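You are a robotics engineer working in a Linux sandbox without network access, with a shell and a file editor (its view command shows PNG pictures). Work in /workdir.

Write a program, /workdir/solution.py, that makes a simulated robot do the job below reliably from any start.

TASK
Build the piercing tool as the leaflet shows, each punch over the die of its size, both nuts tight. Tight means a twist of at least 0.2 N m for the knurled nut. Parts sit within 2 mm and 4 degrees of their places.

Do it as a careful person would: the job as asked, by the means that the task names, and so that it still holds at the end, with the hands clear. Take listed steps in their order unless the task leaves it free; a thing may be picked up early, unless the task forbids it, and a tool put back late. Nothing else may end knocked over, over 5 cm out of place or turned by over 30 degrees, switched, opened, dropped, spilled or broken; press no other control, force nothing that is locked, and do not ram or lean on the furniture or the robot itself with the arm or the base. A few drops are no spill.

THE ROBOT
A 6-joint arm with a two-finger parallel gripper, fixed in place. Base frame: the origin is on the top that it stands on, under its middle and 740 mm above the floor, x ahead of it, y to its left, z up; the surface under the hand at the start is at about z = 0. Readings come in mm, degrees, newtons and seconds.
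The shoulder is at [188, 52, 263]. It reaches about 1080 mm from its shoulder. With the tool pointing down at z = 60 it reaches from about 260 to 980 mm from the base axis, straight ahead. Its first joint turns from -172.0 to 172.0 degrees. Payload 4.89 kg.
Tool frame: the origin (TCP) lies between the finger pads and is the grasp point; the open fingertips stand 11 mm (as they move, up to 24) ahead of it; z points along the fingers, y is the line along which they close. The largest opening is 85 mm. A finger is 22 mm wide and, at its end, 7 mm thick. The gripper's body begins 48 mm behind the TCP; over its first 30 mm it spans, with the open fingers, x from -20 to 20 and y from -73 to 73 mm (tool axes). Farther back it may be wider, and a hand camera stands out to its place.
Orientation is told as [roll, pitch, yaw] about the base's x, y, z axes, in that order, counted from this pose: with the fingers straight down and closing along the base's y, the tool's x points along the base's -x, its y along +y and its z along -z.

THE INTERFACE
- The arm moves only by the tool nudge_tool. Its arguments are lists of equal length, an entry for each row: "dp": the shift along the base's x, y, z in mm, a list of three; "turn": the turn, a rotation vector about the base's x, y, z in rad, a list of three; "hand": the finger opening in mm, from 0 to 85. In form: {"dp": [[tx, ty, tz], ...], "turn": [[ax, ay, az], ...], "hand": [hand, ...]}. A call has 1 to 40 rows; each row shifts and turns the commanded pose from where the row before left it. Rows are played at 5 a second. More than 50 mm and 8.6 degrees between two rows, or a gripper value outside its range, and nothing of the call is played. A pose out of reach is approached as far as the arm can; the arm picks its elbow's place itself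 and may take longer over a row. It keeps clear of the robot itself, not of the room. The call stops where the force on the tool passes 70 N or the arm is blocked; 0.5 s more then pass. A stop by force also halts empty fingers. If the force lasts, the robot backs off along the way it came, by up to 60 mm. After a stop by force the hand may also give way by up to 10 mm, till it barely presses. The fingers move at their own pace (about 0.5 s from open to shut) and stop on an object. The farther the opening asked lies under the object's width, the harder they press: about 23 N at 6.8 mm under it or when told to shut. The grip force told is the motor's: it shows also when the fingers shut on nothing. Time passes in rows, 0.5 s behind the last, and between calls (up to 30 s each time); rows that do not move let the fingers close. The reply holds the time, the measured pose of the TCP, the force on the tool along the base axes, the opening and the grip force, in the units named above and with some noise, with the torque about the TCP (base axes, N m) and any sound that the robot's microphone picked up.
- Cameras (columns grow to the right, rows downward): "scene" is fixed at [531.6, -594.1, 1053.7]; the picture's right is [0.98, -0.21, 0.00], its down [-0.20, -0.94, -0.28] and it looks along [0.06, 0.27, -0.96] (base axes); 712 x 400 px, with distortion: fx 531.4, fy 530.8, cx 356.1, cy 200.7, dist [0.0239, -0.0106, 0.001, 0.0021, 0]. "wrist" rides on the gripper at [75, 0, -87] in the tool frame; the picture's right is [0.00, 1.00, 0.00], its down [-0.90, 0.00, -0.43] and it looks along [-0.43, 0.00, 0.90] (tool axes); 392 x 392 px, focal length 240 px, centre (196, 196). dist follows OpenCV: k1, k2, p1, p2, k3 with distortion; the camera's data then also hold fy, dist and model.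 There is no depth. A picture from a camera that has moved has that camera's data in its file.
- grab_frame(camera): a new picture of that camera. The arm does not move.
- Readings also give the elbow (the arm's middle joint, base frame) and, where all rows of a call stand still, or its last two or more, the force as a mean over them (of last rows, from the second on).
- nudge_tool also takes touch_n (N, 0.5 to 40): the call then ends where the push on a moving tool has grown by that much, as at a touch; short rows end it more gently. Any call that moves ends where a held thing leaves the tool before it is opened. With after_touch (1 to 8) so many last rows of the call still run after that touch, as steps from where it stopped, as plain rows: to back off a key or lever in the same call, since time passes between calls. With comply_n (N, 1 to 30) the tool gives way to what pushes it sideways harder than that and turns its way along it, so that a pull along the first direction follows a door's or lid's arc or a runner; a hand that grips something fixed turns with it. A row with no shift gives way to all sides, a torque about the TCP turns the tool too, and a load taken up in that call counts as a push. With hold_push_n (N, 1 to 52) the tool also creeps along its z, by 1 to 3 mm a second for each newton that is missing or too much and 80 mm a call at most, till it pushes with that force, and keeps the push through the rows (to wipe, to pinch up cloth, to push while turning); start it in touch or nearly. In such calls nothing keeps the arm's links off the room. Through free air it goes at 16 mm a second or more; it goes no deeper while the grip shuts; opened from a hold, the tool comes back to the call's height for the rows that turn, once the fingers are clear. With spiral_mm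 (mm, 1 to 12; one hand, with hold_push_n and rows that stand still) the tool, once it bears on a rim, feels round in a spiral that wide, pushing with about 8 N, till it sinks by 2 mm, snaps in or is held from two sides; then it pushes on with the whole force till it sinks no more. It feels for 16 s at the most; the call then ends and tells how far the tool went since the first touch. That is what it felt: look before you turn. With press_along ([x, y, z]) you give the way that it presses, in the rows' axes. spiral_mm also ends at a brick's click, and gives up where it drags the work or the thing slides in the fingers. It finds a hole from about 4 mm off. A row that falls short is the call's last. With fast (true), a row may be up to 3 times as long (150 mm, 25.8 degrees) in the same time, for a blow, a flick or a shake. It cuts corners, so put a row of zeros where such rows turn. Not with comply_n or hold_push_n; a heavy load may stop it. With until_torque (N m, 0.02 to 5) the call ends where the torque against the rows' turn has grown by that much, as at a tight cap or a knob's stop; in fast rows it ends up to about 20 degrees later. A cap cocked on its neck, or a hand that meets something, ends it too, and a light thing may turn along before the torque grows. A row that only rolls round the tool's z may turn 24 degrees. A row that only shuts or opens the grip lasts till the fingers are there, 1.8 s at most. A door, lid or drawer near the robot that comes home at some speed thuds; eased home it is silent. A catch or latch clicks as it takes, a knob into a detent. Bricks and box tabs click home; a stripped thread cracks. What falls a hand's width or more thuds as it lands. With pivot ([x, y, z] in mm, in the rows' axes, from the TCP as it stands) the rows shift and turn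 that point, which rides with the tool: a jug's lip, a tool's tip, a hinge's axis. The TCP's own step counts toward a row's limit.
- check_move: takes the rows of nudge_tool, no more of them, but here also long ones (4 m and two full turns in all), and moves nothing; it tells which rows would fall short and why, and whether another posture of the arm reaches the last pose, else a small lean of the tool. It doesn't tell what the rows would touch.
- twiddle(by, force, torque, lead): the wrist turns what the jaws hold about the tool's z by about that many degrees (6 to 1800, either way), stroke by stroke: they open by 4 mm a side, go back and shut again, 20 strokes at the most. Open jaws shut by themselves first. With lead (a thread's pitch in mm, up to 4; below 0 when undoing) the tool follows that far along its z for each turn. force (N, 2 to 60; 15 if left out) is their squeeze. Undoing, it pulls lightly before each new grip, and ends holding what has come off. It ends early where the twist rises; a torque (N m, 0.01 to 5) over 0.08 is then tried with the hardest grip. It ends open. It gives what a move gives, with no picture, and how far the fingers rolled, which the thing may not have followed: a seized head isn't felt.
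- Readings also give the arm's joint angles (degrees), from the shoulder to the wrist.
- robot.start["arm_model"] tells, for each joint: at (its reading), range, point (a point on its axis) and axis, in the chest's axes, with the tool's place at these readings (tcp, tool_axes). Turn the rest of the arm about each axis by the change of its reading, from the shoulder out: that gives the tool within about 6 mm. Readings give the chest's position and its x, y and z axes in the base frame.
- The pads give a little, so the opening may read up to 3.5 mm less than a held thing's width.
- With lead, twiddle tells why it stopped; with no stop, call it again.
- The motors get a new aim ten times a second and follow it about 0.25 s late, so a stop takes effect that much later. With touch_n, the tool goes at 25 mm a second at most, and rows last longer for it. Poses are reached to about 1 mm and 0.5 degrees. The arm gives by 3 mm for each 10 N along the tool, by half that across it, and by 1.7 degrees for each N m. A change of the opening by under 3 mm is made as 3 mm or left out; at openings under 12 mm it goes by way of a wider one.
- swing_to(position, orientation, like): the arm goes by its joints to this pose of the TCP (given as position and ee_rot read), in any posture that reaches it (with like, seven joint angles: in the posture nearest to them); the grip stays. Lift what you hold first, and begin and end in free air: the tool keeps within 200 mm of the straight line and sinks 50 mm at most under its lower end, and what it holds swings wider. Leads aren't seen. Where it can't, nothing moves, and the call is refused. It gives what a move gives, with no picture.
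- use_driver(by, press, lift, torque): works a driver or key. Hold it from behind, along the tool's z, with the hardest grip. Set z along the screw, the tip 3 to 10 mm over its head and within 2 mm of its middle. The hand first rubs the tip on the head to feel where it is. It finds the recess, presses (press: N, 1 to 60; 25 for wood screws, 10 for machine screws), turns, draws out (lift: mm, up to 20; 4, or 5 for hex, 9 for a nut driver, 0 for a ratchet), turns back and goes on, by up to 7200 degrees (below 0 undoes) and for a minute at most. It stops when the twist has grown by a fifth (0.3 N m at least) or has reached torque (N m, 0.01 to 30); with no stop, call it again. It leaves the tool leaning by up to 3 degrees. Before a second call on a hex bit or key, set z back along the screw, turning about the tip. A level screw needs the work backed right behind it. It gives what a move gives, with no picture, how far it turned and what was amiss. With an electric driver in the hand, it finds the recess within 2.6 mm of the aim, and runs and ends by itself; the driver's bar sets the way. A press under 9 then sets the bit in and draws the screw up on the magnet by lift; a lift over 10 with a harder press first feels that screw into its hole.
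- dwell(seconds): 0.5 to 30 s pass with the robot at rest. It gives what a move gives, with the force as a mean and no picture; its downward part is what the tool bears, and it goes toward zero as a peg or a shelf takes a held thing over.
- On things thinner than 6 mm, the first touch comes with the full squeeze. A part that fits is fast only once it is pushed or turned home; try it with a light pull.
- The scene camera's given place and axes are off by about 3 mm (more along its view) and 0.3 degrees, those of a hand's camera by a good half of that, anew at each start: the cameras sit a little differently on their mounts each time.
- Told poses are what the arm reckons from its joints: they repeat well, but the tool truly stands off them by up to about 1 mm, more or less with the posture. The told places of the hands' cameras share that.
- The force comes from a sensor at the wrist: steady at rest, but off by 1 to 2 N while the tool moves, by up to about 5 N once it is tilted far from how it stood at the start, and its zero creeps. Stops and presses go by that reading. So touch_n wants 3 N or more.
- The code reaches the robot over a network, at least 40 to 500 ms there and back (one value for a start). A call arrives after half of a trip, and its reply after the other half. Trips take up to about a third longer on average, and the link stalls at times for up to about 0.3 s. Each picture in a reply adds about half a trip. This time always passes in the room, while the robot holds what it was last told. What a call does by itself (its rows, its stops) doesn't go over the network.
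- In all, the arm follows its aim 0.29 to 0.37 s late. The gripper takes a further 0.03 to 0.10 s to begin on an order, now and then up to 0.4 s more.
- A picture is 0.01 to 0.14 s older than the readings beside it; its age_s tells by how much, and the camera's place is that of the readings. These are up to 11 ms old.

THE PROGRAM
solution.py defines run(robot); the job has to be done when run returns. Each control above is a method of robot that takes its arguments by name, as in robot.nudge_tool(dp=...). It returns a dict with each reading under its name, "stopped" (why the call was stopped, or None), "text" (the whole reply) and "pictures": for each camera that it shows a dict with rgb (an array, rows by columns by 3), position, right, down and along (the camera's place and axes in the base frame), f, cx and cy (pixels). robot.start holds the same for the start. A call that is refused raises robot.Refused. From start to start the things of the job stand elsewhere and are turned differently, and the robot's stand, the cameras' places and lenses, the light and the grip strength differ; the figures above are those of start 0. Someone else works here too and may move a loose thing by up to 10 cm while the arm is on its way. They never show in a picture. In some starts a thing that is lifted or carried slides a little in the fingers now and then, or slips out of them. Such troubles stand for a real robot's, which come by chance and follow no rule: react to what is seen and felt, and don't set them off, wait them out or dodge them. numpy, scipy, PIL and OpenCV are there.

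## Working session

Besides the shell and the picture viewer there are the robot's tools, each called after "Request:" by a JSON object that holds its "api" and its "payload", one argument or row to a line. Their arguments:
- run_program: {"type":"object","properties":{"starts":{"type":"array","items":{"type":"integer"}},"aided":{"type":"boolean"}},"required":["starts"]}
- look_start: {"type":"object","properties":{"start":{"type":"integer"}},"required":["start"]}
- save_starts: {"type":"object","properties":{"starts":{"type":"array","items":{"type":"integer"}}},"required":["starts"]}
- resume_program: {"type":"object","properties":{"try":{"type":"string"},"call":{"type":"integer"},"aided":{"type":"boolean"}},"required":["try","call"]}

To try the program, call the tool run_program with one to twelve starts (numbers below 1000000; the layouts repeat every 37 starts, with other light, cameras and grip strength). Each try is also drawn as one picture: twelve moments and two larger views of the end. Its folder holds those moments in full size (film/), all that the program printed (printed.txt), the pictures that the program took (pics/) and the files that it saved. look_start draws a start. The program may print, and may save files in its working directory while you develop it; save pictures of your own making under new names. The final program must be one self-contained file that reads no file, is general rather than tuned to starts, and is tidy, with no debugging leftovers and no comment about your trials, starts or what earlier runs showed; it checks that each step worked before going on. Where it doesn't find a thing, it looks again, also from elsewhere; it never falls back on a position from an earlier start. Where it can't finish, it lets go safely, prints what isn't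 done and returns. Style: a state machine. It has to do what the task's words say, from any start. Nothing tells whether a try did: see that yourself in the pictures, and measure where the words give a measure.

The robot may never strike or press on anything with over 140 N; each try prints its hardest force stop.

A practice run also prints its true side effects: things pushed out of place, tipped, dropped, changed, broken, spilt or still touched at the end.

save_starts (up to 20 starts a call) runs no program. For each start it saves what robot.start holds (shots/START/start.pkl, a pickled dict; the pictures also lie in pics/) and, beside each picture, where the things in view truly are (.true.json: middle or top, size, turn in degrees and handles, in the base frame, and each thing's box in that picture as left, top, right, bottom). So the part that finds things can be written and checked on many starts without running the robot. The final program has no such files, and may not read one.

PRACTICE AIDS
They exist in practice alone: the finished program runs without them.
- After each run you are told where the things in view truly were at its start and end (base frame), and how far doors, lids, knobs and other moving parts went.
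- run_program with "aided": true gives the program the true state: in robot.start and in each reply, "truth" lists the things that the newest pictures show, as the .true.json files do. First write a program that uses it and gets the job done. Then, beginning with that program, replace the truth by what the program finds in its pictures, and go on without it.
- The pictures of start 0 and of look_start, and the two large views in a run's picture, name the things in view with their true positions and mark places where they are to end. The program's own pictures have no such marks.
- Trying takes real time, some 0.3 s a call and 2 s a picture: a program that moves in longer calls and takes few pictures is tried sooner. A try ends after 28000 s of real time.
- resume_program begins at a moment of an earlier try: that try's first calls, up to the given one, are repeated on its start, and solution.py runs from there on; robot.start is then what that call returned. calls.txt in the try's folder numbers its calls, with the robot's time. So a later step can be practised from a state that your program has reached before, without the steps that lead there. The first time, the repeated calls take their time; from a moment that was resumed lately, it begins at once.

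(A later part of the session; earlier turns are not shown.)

```bash
cd /workdir; cat src/c_bench.py src/e_grips.py
```

```text
# ---------------------------------------------------------------- what is where

@dataclass(eq=False)
class Thing:
    """A shape at a pose, with how well the pictures bear that out."""

    shape: object
    pose: np.ndarray
    score: float = 0.0

    @property
    def solids(self):
        return placed(self.shape.solids, self.pose)

    @property
    def middle(self):
        return apply(self.pose, (0, 0, self.shape.height / 2))

    @property
    def floor(self):
        return min(solid.hull()[:, 2].min() for solid in self.solids)

    @property
    def ceiling(self):
        return max(solid.hull()[:, 2].max() for solid in self.solids)


def solids_of(things):
    return [solid for thing in things for solid in thing.solids]


# How far a pose may be off, along (mm) and about (degrees) its three axes
LEVEL = (6, 6, 0.05, 0.02, 0.02, 5)
RESTING = (6, 6, 5, 6, 3, 5)
SEATED = (1.0, 1.0, 0.1, 0.05, 0.05, 0.4)
ON_STUD = (0.4, 0.4, 1.0, 0.05, 0.05, 0.4)
GRIPPED = (0.15, 0.15, 0.4, 0.05, 0.6, 0.05)
SLID = (0.2, 0.15, 2.0, 0.05, 3.0, 0.05)
FOUND, SITS, LOST = 0.42, 0.33, 0.2


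def showing(views, shape, pose, others):
    """The few views that show the shape best."""
    views = [view for view in views if (np.abs(view.project(pose[:3, 3]) / view.size - 0.5) < 0.6).all()]
    merit = [outline(shape, pose, view, others)[2] * view.scale(pose[:3, 3]) for view in views]
    return [views[k] for k in np.argsort(merit)[::-1][:3] if merit[k] > 0.45 * max(merit)]


def judged(shape, pose, views, others):
    scores, shares = np.array([agreement(shape, pose, view, others) for view in views]).T
    return Thing(shape, pose, float(scores @ shares / max(shares.sum(), 0.6)))


def located(thing, views, slack, others):
    """The thing as the views show it, close to its pose."""
    return judged(thing.shape, fit(thing.shape, thing.pose, views, slack, others), views, others)


def settle(shape, pose, views, others, slack, reach):
    """The thing that fits the views best within reach of that pose, either way round."""
    views = showing(views, shape, pose, others)
    if not views:
        return Thing(shape, pose)
    ways = spun(pose, (0, 180) if isinstance(shape, Plate) else (0,))
    ways = [slide(shape, way, views[0], reach, others)[1] for way in ways]
    if isinstance(shape, Turned):
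        basis = shift(*Thing(shape, ways[0]).middle)
        ways = [fit(shape, ways[0], views, slack, others, basis, (2.5, 2, 1.5))]
    else:
        ways = [fit(shape, way, views, slack, others, reaches=(5, 4, 3, 2, 1.5)) for way in ways]
    return best(judged(shape, way, views, others) for way in ways)


def best(things):
    return max(things, key=lambda thing: thing.score, default=None)


def find_fixture(shape, views, centre, reach, others=()):
    """The best match for something that stands level on the bench, or None."""
    plan = Plan(views, centre, reach, shape.height, 4.0, others)
    found = best(settle(shape, pose, views, others, LEVEL, 20) for pose in find_flat(shape, plan))
    return found if found and found.score > 0.7 * FOUND else None


def in_hand(held, tool, view):
    """The held thing anew, in the tool's frame: as it was gripped, unless the view shows that it slid."""
    def refined(pose, slack):
        return judged(shape, fit(shape, pose, [view], slack, basis=pad), [view], ())

    shape, level = held.shape, unit(np.cross(tool[:3, 1], UP))
    pad = frame(np.c_[level, np.cross(UP, level), UP], apply(tool, (0, 0, fingertip(shape.width) - 5)))
    slides = [(sink, tilt) for sink in np.arange(-9, 12, 1.5) for tilt in range(-18, 19, 3)]
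    slides += [(sink, side * tilt) for sink in (-3, 0, 3) for side in (-1, 1) for tilt in range(21, 100, 4)]
    guesses = [pad @ shift(z=-sink) @ turn("y", tilt) @ inverse(pad) @ tool @ held.pose for sink, tilt in slides]
    guesses.sort(key=lambda pose: -agreement(shape, pose, view)[0])
    kept, slid = refined(tool @ held.pose, GRIPPED), best(refined(pose, SLID) for pose in guesses[:5])
    need = 0.1 + kept.score * (1 + ramp(angle(slid.pose[:3, 2], kept.pose[:3, 2]), 15, 45))
    found = slid if slid.score > max(need, 0.8 * FOUND) else kept
    return Thing(shape, inverse(tool) @ found.pose, found.score)


def fallen(shape, view, centre, reach, others):
    """The likeliest poses of a round part that has fallen over within reach of the centre."""
    poses = []
    yaws = range(0, 360, 15) if shape.height < 40 else (-6, 0, 6, 174, 180, 186)
    for spot in find_flat(shape, Plan([view], centre, reach + 50, shape.radius, 1.5, others), 4):
        for fall in shape.falls:
            matches = [slide(shape, way @ fall, view, 6, others) for way in spun(spot, yaws)]
            poses += [pose for _, pose in sorted(matches, key=lambda match: -match[0])[:2]]
    return poses


class Bench:
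    """What is known of the bench: its fixtures, the loose parts and the tool built so far."""

    def __init__(self):
        self.fixtures, self.loose, self.built = [], [], []
        self.sought = None      # the shape that is needed now
        self.mistaken = []      # where it seemed to be, but wasn't
        self.dropped = set()    # shapes of which one may have fallen over

    def solids(self, without=None):
        return solids_of(thing for thing in self.fixtures + self.loose + self.built if thing is not without)

    def candidates(self, shape):
        return [thing for thing in self.loose if thing.shape is shape]

    def update(self, views, centre, reach):
        """Find anew the loose parts within reach of the centre."""
        def inside(thing):
            return thing.solids[0].distance(np.r_[centre[:2], thing.middle[2]]) < reach

        def in_sight(thing):
            return (thing.shape is self.sought and np.linalg.norm(thing.middle - centre) < 5) or any(
                outline(thing.shape, thing.pose, view, self.solids(thing))[2] > 0.6 for view in views)

        earlier = [thing for thing in self.loose if inside(thing) and in_sight(thing)]
        self.loose = [thing for thing in self.loose if thing not in earlier]
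        for matches in (self.plates(views, centre, reach, earlier), self.in_holder(views),
                        self.turned(views, centre, reach, earlier)):
            self.accept(list(filter(inside, matches)), views)

    def plates(self, views, centre, reach, earlier):
        fixed = solids_of(self.built + [thing for thing in self.fixtures if thing.shape is not RAILS])
        plan = Plan(views, centre, reach + 110, 15.0, 4.0, fixed)
        for shape in PLATES:
            if self.wanted(shape):
                for pose in [thing.pose for thing in earlier if thing.shape is shape] + find_flat(shape, plan):
                    yield settle(shape, pose, views, fixed, RESTING, 8)

    def in_holder(self, views):
        for holder in self.fixtures:
            for x, diameter in HOLDER.holes * (holder.shape is HOLDER):
                for shape in filter(self.wanted, (PILLAR, *PUNCHES)):
                    if 0 < diameter - 2 * shape.sections[0][0] < 3:
                        pose = shift(*apply(holder.pose, (x, 0, HOLDER_FLOOR)))
                        yield settle(shape, pose, views, self.solids(), LEVEL, 2)

    def turned(self, views, centre, reach, earlier):
        known = self.solids()
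        dropped = [shape for shape in TURNED if shape in self.dropped and shape is self.sought]
        guesses = [(thing.shape, thing.pose) for thing in earlier if thing.shape in TURNED]
        for view in views:
            plan = Plan([view], view.along_sight(view.eye + view.camera[:3, 2], 15), 330, 15.0, 2.0, known)
            for finish in ("steel", "yellow"):
                for blob in find_blobs(finish, plan):
                    for shape in (shape for shape in TURNED if shape.finish == finish and self.wanted(shape)):
                        pose = shift(*view.along_sight(blob, 0.9 * shape.height)[:2])
                        if not any(other is shape and apart(guess, pose) < 5 for other, guess in guesses):
                            guesses.append((shape, pose))
                        if shape in dropped and shape.neck:
                            guesses.append((shape, shift(*view.along_sight(blob, 7)[:2]) @ shape.flipped))
            guesses += [(shape, pose) for shape in dropped for pose in fallen(shape, view, centre, reach, known)]
        for shape, pose in guesses:
            if np.linalg.norm(Thing(shape, pose).middle[:2] - centre[:2]) < reach + 30:
                yield settle(shape, pose, views, known, LEVEL, 7)

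    def wanted(self, shape):
        """How many parts of that shape are still to be built in."""
        return sum(seat.shape is shape for seat in SEATS[len(self.built) - 1:])

    def accept(self, things, views):
        """Take in the best matches that lie neither in nor behind others.

        Spare ones have to be sure.  The sought one gets the benefit of the doubt, unless it was mistaken there before.
        """
        for thing in sorted(things, key=lambda thing: -thing.score):
            need = FOUND
            if len(self.candidates(thing.shape)) >= self.wanted(thing.shape):
                need += 0.12
            if thing.shape is self.sought:
                need += 0.07 * (sum(np.linalg.norm(thing.middle - spot) < 12 for spot in self.mistaken) - 1)
            others = solids_of(self.loose)
            if thing.score > need and all(solid.distance(thing.middle) > 5 for solid in others):
                shown = showing(views, thing.shape, thing.pose, others)
                if shown and judged(thing.shape, thing.pose, shown, others).score > 0.8 * need:
                    self.loose.append(thing)


# ---------------------------------------------------------------- grips

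LEANS = (0, 10, -10, 20, -20, 30, -30, 38, -38, 45, -45, 55, -55)
WIDE, NARROW = 14.0, 8.0
DRAW = 30.0


@dataclass
class Grip:
    """Where the tool takes a part, how that then lies in its frame, and whether it can be seated so."""

    tool: np.ndarray
    held: np.ndarray
    opening: float
    direct: bool
    cost: float


def grip_frame(shape, hold, lean, depth=np.inf):
    """The leaning tool in a part's frame.

    The fingers' lowest corner is at the hold, and their leading one at most the depth past the axis.
    """
    corner = FINGER_HALF * (np.cos(np.radians(lean)) + abs(np.sin(np.radians(lean))))
    return (shift(np.sign(lean) * max(corner - depth, 0), 0, hold + corner) @ turn("y", lean) @ TOOL_DOWN
            @ shift(z=FINGER_HALF - fingertip(shape.width)))


def purchase(shape, tool):
    """How many mm of a round part the pads bear on, for a tool pose in its frame."""
    heights = np.arange(shape.neck, shape.height - min(shape.chamfer, 1), 0.25)
    x, _, z = apply(inverse(tool), heights[:, None] * UP).T
    return 0.25 * np.sum((np.abs(x) < FINGER_HALF) & (np.abs(z - fingertip(shape.width) + 18) < 18))


def grip_frames(part, lean):
    """The tool poses in a part's frame that give a firm hold with that lean, and what speaks against them."""
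    shape = part.shape
    if isinstance(shape, Plate):
        return [(spin @ grip_frame(shape, hold, lean), rank)
                for rank, hold in enumerate(shape.holds) for spin in spun(np.eye(4), (0, 180))]
    way, holds = (shape.flipped, (1.5,)) if part.pose[2, 2] < -0.7 else (np.eye(4), shape.holds)
    depths = (np.inf, shape.radius - 1.3) if abs(lean) > 25 else (np.inf,)
    frames = [(way @ grip_frame(shape, hold, lean, depth), rank + 2 * shallow)
              for rank, hold in enumerate(holds) for shallow, depth in enumerate(depths)]
    return [(tool, cost + max(7 - purchase(shape, tool), 0)) for tool, cost in frames if purchase(shape, tool) > 3]


def rests(held):
    """The poses in which a held part may be set down: upright, lying or, failing these, as it hangs."""
    shape = held.shape
    hanging = Thing(shape, TOOL_DOWN @ held.pose)
    poses = [np.eye(4)] + [shape.lying] * isinstance(shape, Turned) if held.score > LOST else []
    poses += [moved(hanging.pose, -np.r_[hanging.middle[:2], hanging.floor])]
    drops = [max(1.5 - underside(pose @ inverse(held.pose), shape.width + NARROW), 0) for pose in poses]
    return [moved(pose, drop * UP) for pose, drop in zip(poses, drops) if drop < 4 or pose is poses[-1]]


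def load_of(thing):
    """Points (as balls without radius) that fill out a thing."""
    grids = [apply(solid.pose, np.stack(np.meshgrid(
        *(np.linspace(-half, half, int(half / 8) + 2) for half in solid.half)), -1).reshape(-1, 3))
        for solid in thing.solids]
    return [np.c_[grid, np.zeros(len(grid))] for grid in grids]


def drawbacks(poses, opening, obstacles, roll=None, least=0.8):
    """What speaks against tool poses that are reached from above; infinite where they lack the least gap."""
    poses = np.reshape(poses, (-1, 4, 4))
    cost = np.zeros(len(poses))
    for rise in (0, 0.4 * DRAW, DRAW):
        fits = np.isfinite(cost)
        table = gaps(shift(z=rise) @ poses[fits], opening, obstacles)
        cost[fits] += np.where(table.min(1) > least, (np.maximum(7 - table, 0) ** 2).sum(1) / 15, np.inf)
    joints = posture(poses)[0]
    margin = np.minimum(joints - JOINT_LOW, JOINT_HIGH - joints).min(1)
    return cost + 4 * ramp(-margin, -18, 0) + (0 if roll is None else np.abs(joints[:, 5] - roll) / 150)


def placings(held, places, obstacles, roll=None, least=-1.2):
    """Those of the places where a held thing can be put, with their costs, best first."""
    tools = [place @ inverse(held.pose) for place in places]
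    costs = drawbacks(tools, held.shape.width + NARROW, obstacles, roll, least)
    return [(places[k], costs[k]) for k in np.argsort(costs) if np.isfinite(costs[k])]


def onward_cost(part, held, place, obstacles):
    """Whether a part held so can be seated, and the cost of that or of first setting it down better."""
    ways = placings(held, place @ held.shape.twins, obstacles, least=0.8)
    if ways:
        return True, ways[0][1]
    return False, 25 if underside(inverse(held.pose), part.shape.width) > 1 else 50 if part.pose[2, 2] < 0.7 else np.inf


def grips(part, place, obstacles, roll):
    """The ways to take a part that is to go to that place, best first."""
    shape, found = part.shape, []
    spins = part.pose[None]
    if isinstance(shape, Turned):
        spins = part.pose @ shape.twins
        spins = spins[(np.abs(spins[:, 2, 1]) < 0.14) & ((spins[:, 2, 2] > -0.7) | (shape.neck > 0))]
    for lean in LEANS:
        if sum(grip.direct and grip.cost < abs(lean) / 8 + 3 for grip in found) >= 2:
            break
        for tool, cost in grip_frames(part, lean):
            wide, narrow = (drawbacks(spins @ tool, shape.width + gap, obstacles + part.solids, roll)
                            for gap in (WIDE, NARROW))
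            costs = np.minimum(wide, narrow + 1) + abs(lean) / 8 + cost
            if np.isfinite(costs).any():
                direct, onward = onward_cost(part, Thing(shape, inverse(tool)), place, obstacles)
                openings = shape.width + np.where(wide < narrow + 1, WIDE, NARROW)
                found += [Grip(spins[k] @ tool, inverse(tool), openings[k], direct, costs[k] + onward)
                          for k in np.flatnonzero(np.isfinite(costs + onward))]
    return sorted(found, key=lambda grip: grip.cost)


def hover(tool, opening, height, obstacles):
    """The pose over a grip from which the hand, clear of that height, looks at the part."""
    rise = max(TRAVEL_GAP, height + 22) - underside(tool, opening)
    return raised(moved(tool, np.clip(rise, 0, DRAW) * UP), tool[2, 3] + rise, opening, obstacles)
```

```bash
cd /workdir; cat src/d_arm.py src/zz_dev.py src/zz_resume.py
```

```text
# ---------------------------------------------------------------- the robot's shape

SHOULDER = np.array([60.0, 0.0, 263.0])
UPPER_ARM, FOREARM, SIDE_STEP, WRIST, HAND = 425.0, 392.0, 134.0, 100.0, 242.0
JOINT_LOW = np.array([-165, -90, 12, -60, 25, -171])
JOINT_HIGH = np.array([165, 107, 161, 268, 155, 171])
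TOOL_DOWN = frame(np.diag([-1.0, 1.0, -1.0]))
CAMERA = frame(np.array([(0, 1, 0), (-0.9032, 0, -0.4292), (-0.4292, 0, 0.9032)]).T, (75, 0, -87.5))
STAND = [Solid.box((-120, 160), (-210, 130), (68, 100)), Solid.rod(110, 0, 70),
         Solid.rod(78, 100, 335, x=SHOULDER[0]), Solid.rod(45, 100, 900, -85, -165)]
OPEN = 85.0
SQUEEZE = 28.0
FINGER_HALF = 11.0
TRAVEL_GAP = 66.0


def fingertip(opening):
    """How far the fingertips stand ahead of the TCP."""
    return float(np.sqrt(57.5 ** 2 - (opening / 2 - 5.7) ** 2) - 33.0)


def hand_solids(opening):
    """The fingers and the palm, in the tool frame."""
    tip, y = fingertip(opening), opening / 2
    solids = [Solid.box((-20, 20), (-26, 26), (-75, -48))]
    for side in (-1, 1):
        solids += [Solid.box((-11, 11), (side * y, side * (y + 7)), (tip - 38, tip)),
                   Solid.box((-8, 8), (side * (y + 6), side * (y + 13)), (tip - 38, tip - 5))]
        for a, b, half in (((y + 9, tip - 42), (13, -77), 20), ((y + 9, tip - 42), (y + 26, tip - 49), 14),
                           ((y + 26, tip - 49), (62, -90), 14)):
            a, b = np.array([0, side * a[0], a[1]]), np.array([0, side * b[0], b[1]])
            solids.append(Solid(moved(swing(UP, b - a), (a + b) / 2), (half, 7, np.linalg.norm(b - a) / 2 + 6)))
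    return solids


def hand_balls(opening):
    """Balls (x, y, z, radius) that fill out the hand, with room to spare behind the fingers."""
    tip, y = fingertip(opening), opening / 2
    balls = [(0, 0, z, 46) for z in range(-125, -280, -30)]
    balls += [(82, 0, -98, 26), (56, 0, -114, 14), (0, 0, -96, 44)]
    balls += [(-42, v, z, 20) for v in (-8, 8) for z in (-90, -108)]
    balls += [(x, v, -60, 14) for x in (-9, 9) for v in (-14, 0, 14)]
    for side in (-1, 1):
        balls += [(x, side * (y + out), tip - back, 0) for x in (-11, -5.5, 0, 5.5, 11)
                  for out, back in ((0, 0), (3.5, 0), (7.5, 0), (7.5, 8), (7.5, 16), (7.5, 26), (0, 12))]
        balls += [(x, side * (y + 7), tip - back, 6) for x in (-3, 3) for back in (13, 22, 31)]
        for t in np.linspace(0, 1, 4):
            for (v0, z0), (v1, z1), x in (((y + 9, tip - 42), (13, -77), 13), ((y + 26, tip - 49), (62, -90), 7)):
                balls += [(s * x, side * (v0 + t * (v1 - v0)), z0 + t * (z1 - z0), 10) for s in (-1, 1)]
    return np.array(balls, float)


def posture(poses):
    """For tool poses: joint angles, the wrist's second axis and balls that fill out the arm."""
    poses = np.reshape(poses, (-1, 4, 4))
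    x, z = poses[:, :3, 0], poses[:, :3, 2]
    centre = poses[:, :3, 3] - HAND * z - SHOULDER
    base = (np.arctan2(centre[:, 1], centre[:, 0])
            - np.arcsin(np.minimum(SIDE_STEP / np.hypot(centre[:, 0], centre[:, 1]), 1)))
    out = np.c_[np.cos(base), np.sin(base), np.zeros(len(base))]
    side = np.cross(UP, out)
    axis = unit(np.cross(z, side))
    wrist = centre - WRIST * axis
    far, high = (wrist * out).sum(1), wrist[:, 2]
    bend = np.arccos(np.clip((far ** 2 + high ** 2 - UPPER_ARM ** 2 - FOREARM ** 2)
                             / (2 * UPPER_ARM * FOREARM), -1, 1))
    lean = np.arctan2(far, high) - np.arctan2(FOREARM * np.sin(bend), UPPER_ARM + FOREARM * np.cos(bend))
    pitch = lean + bend + np.arctan2(axis[:, 2], (axis * out).sum(1))
    roll = np.arctan2((np.cross(x, axis) * z).sum(1), -(x * axis).sum(1))
    joints = np.degrees(np.c_[base, lean, bend, pitch, np.arccos((z * side).sum(1)), roll])
    elbow = UPPER_ARM * (np.sin(lean)[:, None] * out + np.cos(lean)[:, None] * UP)
    end = wrist - SIDE_STEP * side
    links = [(wrist - 15 * axis, centre, 4, 45), (end - 13 * side, wrist, 5, 45),
             (elbow + 7 * side, end + 7 * side, 12, 44), (elbow + 27 * side, elbow + 147 * side, 4, 60),
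             (138 * side, 138 * side + 0.15 * elbow, 3, 56), (138 * side + 0.85 * elbow, 138 * side + elbow, 3, 56),
             (138 * side + 0.2 * elbow, 138 * side + 0.8 * elbow, 15, 40)]
    balls = [np.c_[SHOULDER + a + t * (b - a), np.full(len(base), radius)]
             for a, b, count, radius in links for t in np.linspace(0, 1, count)]
    return joints, axis, np.stack(balls, 1)


def in_reach(poses):
    joints = posture(poses)[0]
    return ((joints > JOINT_LOW) & (joints < JOINT_HIGH)).all(1)


def gaps(poses, opening, obstacles, load=()):
    """For tool poses: the gaps from the arm, hand and load to the bench and to each obstacle."""
    poses = np.reshape(poses, (-1, 4, 4))
    solids = [*obstacles, *STAND]
    table = np.full((len(poses), len(solids) + 1), -np.inf)
    able = in_reach(poses)
    if not able.any():
        return table
    poses = poses[able]
    hand = np.vstack([hand_balls(opening), *load])
    points = np.einsum("nij,kj->nki", poses[:, :3, :3], hand[:, :3]) + poses[:, None, :3, 3]
    arm = posture(poses)[2]
    least = np.full((len(poses), len(solids) + 1), 40.0)
    for where, radius, among in ((points, hand[:, 3], solids), (arm[..., :3], arm[0, :, 3], obstacles)):
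        least[:, -1] = np.minimum(least[:, -1], (where[..., 2] - radius).min(1))
        low, high = (where - radius[:, None]).min(1) - 40, (where + radius[:, None]).max(1) + 40
        for k, solid in enumerate(among):
            hull = solid.hull()
            near = ((hull.min(0) < high) & (hull.max(0) > low)).all(1)
            least[near, k] = np.minimum(least[near, k], (solid.distance(where[near]) - radius).min(1))
    table[able] = least
    return table


def room(poses, opening, obstacles, load=()):
    return gaps(poses, opening, obstacles, load).min(1)


def underside(pose, opening, load=()):
    """The height of the lowest point of the hand and its load."""
    balls = np.vstack([hand_balls(opening), *load])
    return float((apply(pose, balls[:, :3])[:, 2] - balls[:, 3]).min())


def straight(a, b, step=45.0):
    """Poses along a straight line from a to b, without a."""
    rotation = Rotation.from_matrix(b[:3, :3] @ a[:3, :3].T).as_rotvec()
    count = int(np.ceil(max(apart(a, b) / step, np.degrees(np.linalg.norm(rotation)) / 8, 1e-6)))
    return [frame(cv2.Rodrigues(t * rotation)[0] @ a[:3, :3], (1 - t) * a[:3, 3] + t * b[:3, 3])
            for t in np.arange(1, count + 1) / count]


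def around(a, b):
    """Poses from a to b, without a, that pass round the base and keep the wrist off its stops."""
    ends = []
    for pose in (a, b):
        x, y, z = pose[:3, 3] - SHOULDER
        bearing = np.degrees(np.arctan2(y, x))
        ends.append(np.r_[bearing, np.hypot(x, y), z, posture(pose)[0][0, 5],
                          turn("z", -bearing)[:3, :3] @ pose[:3, 2]])
    poses = []
    for t in np.linspace(0, 1, 61):
        bearing, far, z, roll, *way = (1 - t) * ends[0] + t * ends[1]
        pose = moved(turn("z", bearing) @ shift(far, 0, z) @ swing(-UP, way) @ TOOL_DOWN, SHOULDER)
        poses.append(pose @ turn("z", roll - posture(pose)[0][0, 5]))
    kept = [a]
    for pose, after in zip(poses[1:], poses[2:]):
        if len(straight(kept[-1], after)) > 1:
            kept += straight(kept[-1], pose)
    return kept[1:] + straight(kept[-1], b)


def raised(pose, height, opening, obstacles, load=()):
    """The pose lifted to that height, as straight up as the arm's reach and the obstacles allow."""
    out = unit((pose[:3, 3] - SHOULDER) * (1, 1, 0))
    rise = max(height - pose[2, 3], 0)
    need = np.clip(room(pose, opening, obstacles, load)[0] - 1, -40, 8)
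    options = [moved(pose, rise * (UP + lean * out)) for lean in (0, -0.3, 0.3, -0.6, 0.6, -1, 1, -1.5)]
    for option in options:
        if room(straight(pose, option, 25), opening, obstacles, load).min() >= need:
            return option
    return options[int(in_reach(options).argmax())]


def way_out(pose, opening, obstacles, load=()):
    """The poses that lead sideways from under whatever bars the way up; mostly there are none."""
    need = np.clip(room(pose, opening, obstacles, load)[0] - 1, -40, 8)
    for step in [np.zeros(3), *(apply(turn("z", way), (far, 0, 0)) for far in (25, 50, 80) for way in range(0, 360, 45))]:
        aside = moved(pose, step)
        top = raised(aside, pose[2, 3] + 100, opening, obstacles, load)
        if room(straight(pose, aside, 10) + straight(aside, top, 15), opening, obstacles, load).min() >= need:
            return straight(pose, aside, 15) if step.any() else []
    return []


def route(start, goal, opening, obstacles, load=()):
    """The poses of the lowest clear way up, across and down, else of the widest; None if there is none."""
    def gap(leg):
        return room(leg, opening, obstacles, load).min()

    leave, arrive = np.minimum(room([start, goal], opening, obstacles, load) - 1, 8)
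    low = max(pose[2, 3] + TRAVEL_GAP - underside(pose, opening, load) for pose in (start, goal))
    widest, way = 1.0, None
    for height in low + np.array([0, 25, 50, 80, 120, 170, 230, 300]):
        a, b = (raised(pose, height, opening, obstacles, load) for pose in (start, goal))
        up, across, down = straight(start, a, 30), around(a, b), straight(b, goal, 30)
        width = gap([a, *across])
        if width > widest + 1 and gap(up) >= leave and gap(down) >= max(arrive, 0):
            widest = width
            way = (up if apart(start, a) > 1 else []) + across + (down if apart(b, goal) > 1 else [])
        if widest > 16:
            break
    return way


def vantages(target, distance, roll):
    """Tool poses that show the target amid the hand camera's clear field, best first."""
    x, y, _ = target - SHOULDER
    towards = shift(*target) @ turn("z", np.degrees(np.arctan2(y, x)))
    behind = TOOL_DOWN @ shift(z=-distance) @ turn("x", -14) @ inverse(CAMERA)
    ways = [(lean, spin) for lean in (0, 12, -12, 24, -24, 36, -36, 48) for spin in ALL_ROUND]
    poses = np.array([towards @ turn("y", -lean) @ turn("z", spin) @ behind for lean, spin in ways])
    cost = np.abs(np.array(ways)[:, 0]) / 12 + np.abs(posture(poses)[0][:, 5] - roll) / 40
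    return poses[np.argsort(cost)]


# ---------------------------------------------------------------- moving

class Setback(Exception):
    """A step did not work out; the job decides what to try next."""


class Arm:
    """The robot's controls, in terms of poses."""

    def __init__(self, robot):
        self.robot, self.reading = robot, robot.start
        self.hand = OPEN
        self.mount = np.eye(4)

    @property
    def pose(self):
        axes = Rotation.from_euler("xyz", self.reading["ee_rot"], degrees=True).as_matrix()
        return frame(axes @ TOOL_DOWN[:3, :3], self.reading["position"])

    @property
    def opening(self):
        return self.reading["opening"]

    @property
    def roll(self):
        return self.reading["joint angles"][-1]

    def rows(self, poses):
        """The shifts and turns that lead from here through the poses."""
        steps = list(zip([self.pose, *poses], poses))
        return ([(b[:3, 3] - a[:3, 3]).tolist() for a, b in steps],
                [Rotation.from_matrix(b[:3, :3] @ a[:3, :3].T).as_rotvec().tolist() for a, b in steps])

    def play(self, shifts, turns=None, rest=0, **options):
        """Play rows and then so many still ones; tell why the robot stopped, if it did."""
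        still = [[0.0, 0.0, 0.0]]
        turns = still * len(shifts) if turns is None else turns
        shifts = [[float(v) for v in row] for row in shifts] + still * rest
        turns = [[float(v) for v in row] for row in turns] + still * rest
        for first in range(0, len(shifts), 40):
            some = slice(first, first + 40)
            self.reading = self.robot.nudge_tool(
                dp=shifts[some], turn=turns[some], hand=[float(self.hand)] * len(shifts[some]), **options)
            if self.reading["stopped"]:
                return self.reading["stopped"]
        return None

    def follow(self, poses, rest=1, **options):
        return self.play(*self.rows(poses), rest=rest, **options)

    def can_follow(self, poses):
        poses = poses[::-(len(poses) // 40 + 1)][::-1]
        shifts, turns = self.rows(poses)
        answer = self.robot.check_move(dp=shifts, turn=turns, hand=[float(self.hand)] * len(shifts))
        return "would fall short" not in answer["text"]

    def travel(self, goals, obstacles, load=(), beyond=None):
        """Go to the first goal with a clear way to it and a pose in reach beyond; tell which, or None."""
        opening = max(self.hand, self.opening)
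        out = way_out(self.pose, opening, obstacles, load)
        for index, goal in enumerate(goals):
            path = route([self.pose, *out][-1], goal, opening, obstacles, load)
            if path is not None and self.can_follow(out + path + ([] if beyond is None else [beyond[index]])):
                self.go(out + path)
                return index
        return None

    def go(self, path, **options):
        stopped = self.follow(path, **options)
        if not stopped and 1.5 < apart(self.pose, path[-1]) < 15:
            stopped = self.follow(straight(self.pose, path[-1]), **options)
        if stopped or apart(self.pose, path[-1]) > 4:
            raise Setback(stopped or "the arm fell short")

    def set_hand(self, opening, rest=3):
        self.hand = float(np.clip(opening, 0, OPEN))
        return self.play([], rest=rest)

    def twiddle(self, degrees, lead, torque):
        """Turn what is between the fingers; tell how far they rolled, and the twist that they came up against."""
        self.reading = self.robot.twiddle(by=float(degrees), force=SQUEEZE, lead=lead, torque=torque)
        self.hand, stopped = self.opening, self.reading["stopped"] or ""
        short_of = re.search(r"at about ([\d.]+) N m", stopped)
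        if stopped and not short_of and "torque" not in stopped:
            raise Setback(stopped)
        return self.reading["fingers rolled"], float(short_of[1]) if short_of else torque if stopped else 0.0

    def look(self, camera="wrist"):
        picture = self.robot.grab_frame(camera=camera)["pictures"][camera]
        hand = placed(hand_solids(self.opening), self.pose)
        if camera == "wrist":
            return View({**picture, "position": (self.pose @ CAMERA)[:3, 3]}, hand, self.mount)
        balls = np.vstack([posture(self.pose)[2][0], *(
            np.r_[apply(self.pose, ball[:3]), ball[3]] for ball in hand_balls(self.opening) if ball[3] > 15)])
        return View(picture, hand + STAND + [Solid.rod(r, z - r, z + r, x, y) for x, y, z, r in balls])


import pickle, time, sys, traceback
np.set_printoptions(precision=1, suppress=True, linewidth=200)
class Tap:
    def __init__(s, robot):
        s.r = robot; s.start = robot.start; s.Refused = robot.Refused; s.last = robot.start; s.log = []; s.tag = ''; s.n = 0; s.f = open('trace.txt', 'w'); s.job = None; s.moves = []; s.seen = []
    def say(s, *a):
        print(*a, file=s.f, flush=True)
    def __getattr__(s, name):
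        def call(**k):
            s.n += 1
            o = getattr(s.r, name)(**k)
            if name == 'grab_frame':
                j = s.job; T = lambda t: t and (t.shape.name, t.pose.copy(), t.score)
                s.log.append(dict(n=s.n, tag=s.tag, cam=k['camera'], pic=o['pictures'][k['camera']], truth=o.get('truth'), mount=j.arm.mount.copy(),
                    state={a: b for a, b in s.last.items() if a not in ('pictures', 'text', 'truth')}, held=T(j.held), place=j.place, part=T(j.part),
                    dropped=[x.name for x in j.bench.dropped], mistaken=list(j.bench.mistaken), loose=[T(t) for t in j.bench.loose], built=[T(t) for t in j.bench.built], fixtures=[T(t) for t in j.bench.fixtures]))
            elif name != 'check_move':
                s.last = o
                s.moves.append(dict(n=s.n, tag=s.tag, name=name, args=k, **{a: b for a, b in o.items() if a not in ('pictures', 'truth')}))
                extra = {a: b for a, b in k.items() if a not in ('dp', 'turn', 'hand')}
                heard = [l for l in o['text'].split('\n') if l.startswith('heard')]
                st = (o['stopped'] or '').replace('the force on the tool changed by as much as was asked', 'touch').split('; the commanded')[0]
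                if o['stopped'] or (extra and s.tag != 'pick') or heard:
                    s.say(f"      #{s.n} {name[:5]} {list(extra.values())} pos {o['position']} F {o['ft_force']} o {o['opening']} g {o['grip_force']} {o.get('fingers rolled', '')} | {st[:110]} {heard or ''}")
            elif 'would fall short' in o['text']: s.say('      check', o['text'][:140].replace('\n', ' '))
            return o
        return call

def true_of(tap, thing, pose):
    T = [t for t in (tap.log[-1]['truth'] or []) if t['name'] == thing.shape.name]
    if not T: return ''
    h = STUD_TOP if thing.shape is PUNCH_PLATE else thing.shape.height
    mid = apply(pose, (0, 0, h / 2))
    t = min(T, key=lambda t: np.linalg.norm(mid - t['centre']))
    return f"err {mid - t['centre']} tilt {angle(pose[:3, 2], UP):.1f}/{t['tilt']}"

_located = located; SEEN = []
def located(*a):
    SEEN.append(_located(*a)); return SEEN[-1]

STATES = 'find_bolster find_leaflet calibrate survey next_part approach sight search pick stage aim insert release check run_down tighten square recover finish give_up'.split()
def wrap(name):
    f = getattr(Job, name)
    def g(self):
        tap = self.arm.robot; tap.tag = name; n0 = tap.n; before = self.held; del SEEN[:]
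        seen = lambda: ' '.join(f"[{t.shape.name.split()[-1]} {t.score:.2f} {t.pose[:3, 3]}]" for t in SEEN)
        try:
            nxt = f(self)
        except Exception as e:
            tap.say(f"  !! {name} #{n0}-{tap.n} t={tap.last['clock']}: {str(e)[:80]} {seen()}"); raise
        info = ''
        if name == 'next_part': tap.say(f"== {len(self.bench.built)} {self.seat.shape.name if len(self.bench.built) <= 16 else ''} #{tap.n} t={tap.last['clock']}"); return nxt
        if name == 'find_leaflet': info = [(t.pose[:2, 3], round(t.score, 2)) for t in self.bench.fixtures]
        if name == 'calibrate': info = (self.bolster.pose[:3, 3], self.arm.mount[:3, 3])
        if name == 'survey': info = ([round(t.score, 2) for t in self.bench.fixtures], len(self.bench.loose), ' '.join(f'{t.score:.2f}' for t in self.bench.loose))
        if name == 'search': info = '-' if not self.bench.candidates(self.seat.shape) else [(t.middle, round(t.score, 2), true_of(tap, t, t.pose)) for t in self.bench.candidates(self.seat.shape)]
        if name == 'sight': info = f"{self.part.pose[:3, 3]} {self.part.score:.2f} {true_of(tap, self.part, self.part.pose)} lean {angle(self.grip.tool[:3, 2], -UP):.0f} cost {self.grip.cost:.1f}"
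        if name == 'aim' and self.held and tap.log[-1]['n'] > n0:
            d = inverse(before.pose) @ self.held.pose
            info = f"held {self.held.score:.2f} d {self.held.pose[:3, 3] - before.pose[:3, 3]} {angle(d[:3, 2], UP):.1f} {true_of(tap, self.held, self.arm.pose @ self.held.pose)} | {seen()}"
        if name == 'square': info = [(t['name'][:7], t['centre'], t['yaw']) for t in (tap.log[-1]['truth'] or []) if t['name'] in ('punch plate', 'guide pillar')], [(t.pose[:2, 3], round(np.degrees(np.arctan2(t.pose[1, 0], t.pose[0, 0])), 1)) for t in self.bench.built if t.shape in (BOLSTER, PUNCH_PLATE)]
        if name == 'insert': info = f"short {self.carried.pose[2, 3] - self.place[2, 3]:.1f}"
        if name in ('check', 'tighten', 'run_down'): info = f"{seen()} {true_of(tap, SEEN[0], SEEN[0].pose)}"
        if info or name not in ('approach', 'pick', 'release'): tap.say(f"  {name} #{n0}-{tap.n}", info)
        return nxt
    g.__name__ = name; setattr(Job, name, g)
for _n in STATES:
    if hasattr(Job, _n): wrap(_n)

def run(robot):
    t0 = time.time(); tap = Tap(robot); tap.job = Job(tap)
    try: tap.job.run()
    except Exception: traceback.print_exc(); tap.say(traceback.format_exc())
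    tap.say('real', round(time.time() - t0), 'cpu', round(time.process_time()), 'sim', tap.last['clock'])
    pickle.dump(tap.log, open('log.pkl', 'wb')); pickle.dump(tap.moves, open('moves.pkl', 'wb'))

import json
def restore(robot):
    cfg = json.load(open('/workdir/tmp/resume.json'))
    e = [e for e in pickle.load(open(f"/workdir/runs/{cfg['run']}/log.pkl", 'rb')) if e['n'] <= cfg['n']][-1]
    SH = {s.name: s for s in PLATES + TURNED + [BOLSTER, HOLDER, RAILS, LEAFLET, UNKNOWN]}
    T = lambda t: t and Thing(SH[t[0]], t[1], t[2])
    tap = Tap(robot); tap.n = cfg['n']; tap.start = tap.last = robot.start if 'position' in robot.start else e['state']
    job = tap.job = Job(tap); b = job.bench
    b.loose, b.built, b.fixtures = ([T(t) for t in e[k]] for k in ('loose', 'built', 'fixtures'))
    job.arm.mount, job.held, job.place = e['mount'], T(e['held']), e['place']
    job.arm.hand = job.held.shape.width - 12 if job.held else job.arm.opening
    job.resume = job.approach; b.sought = job.seat.shape if len(b.built) <= 16 else None; b.dropped = {SH[n] for n in cfg.get('dropped', [])}; job.slack_nuts = [t for t in b.built if t.shape is NUT]
    return tap, job, cfg
def finish_dev(tap):
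    pickle.dump(tap.log, open('log.pkl', 'wb')); pickle.dump(tap.moves, open('moves.pkl', 'wb'))
def run(robot):
    tap, job, cfg = restore(robot)
    job.find_bolster = getattr(job, cfg['state'])
    try: job.run()
    except Exception: traceback.print_exc(); tap.say(traceback.format_exc())
    finish_dev(tap)
```

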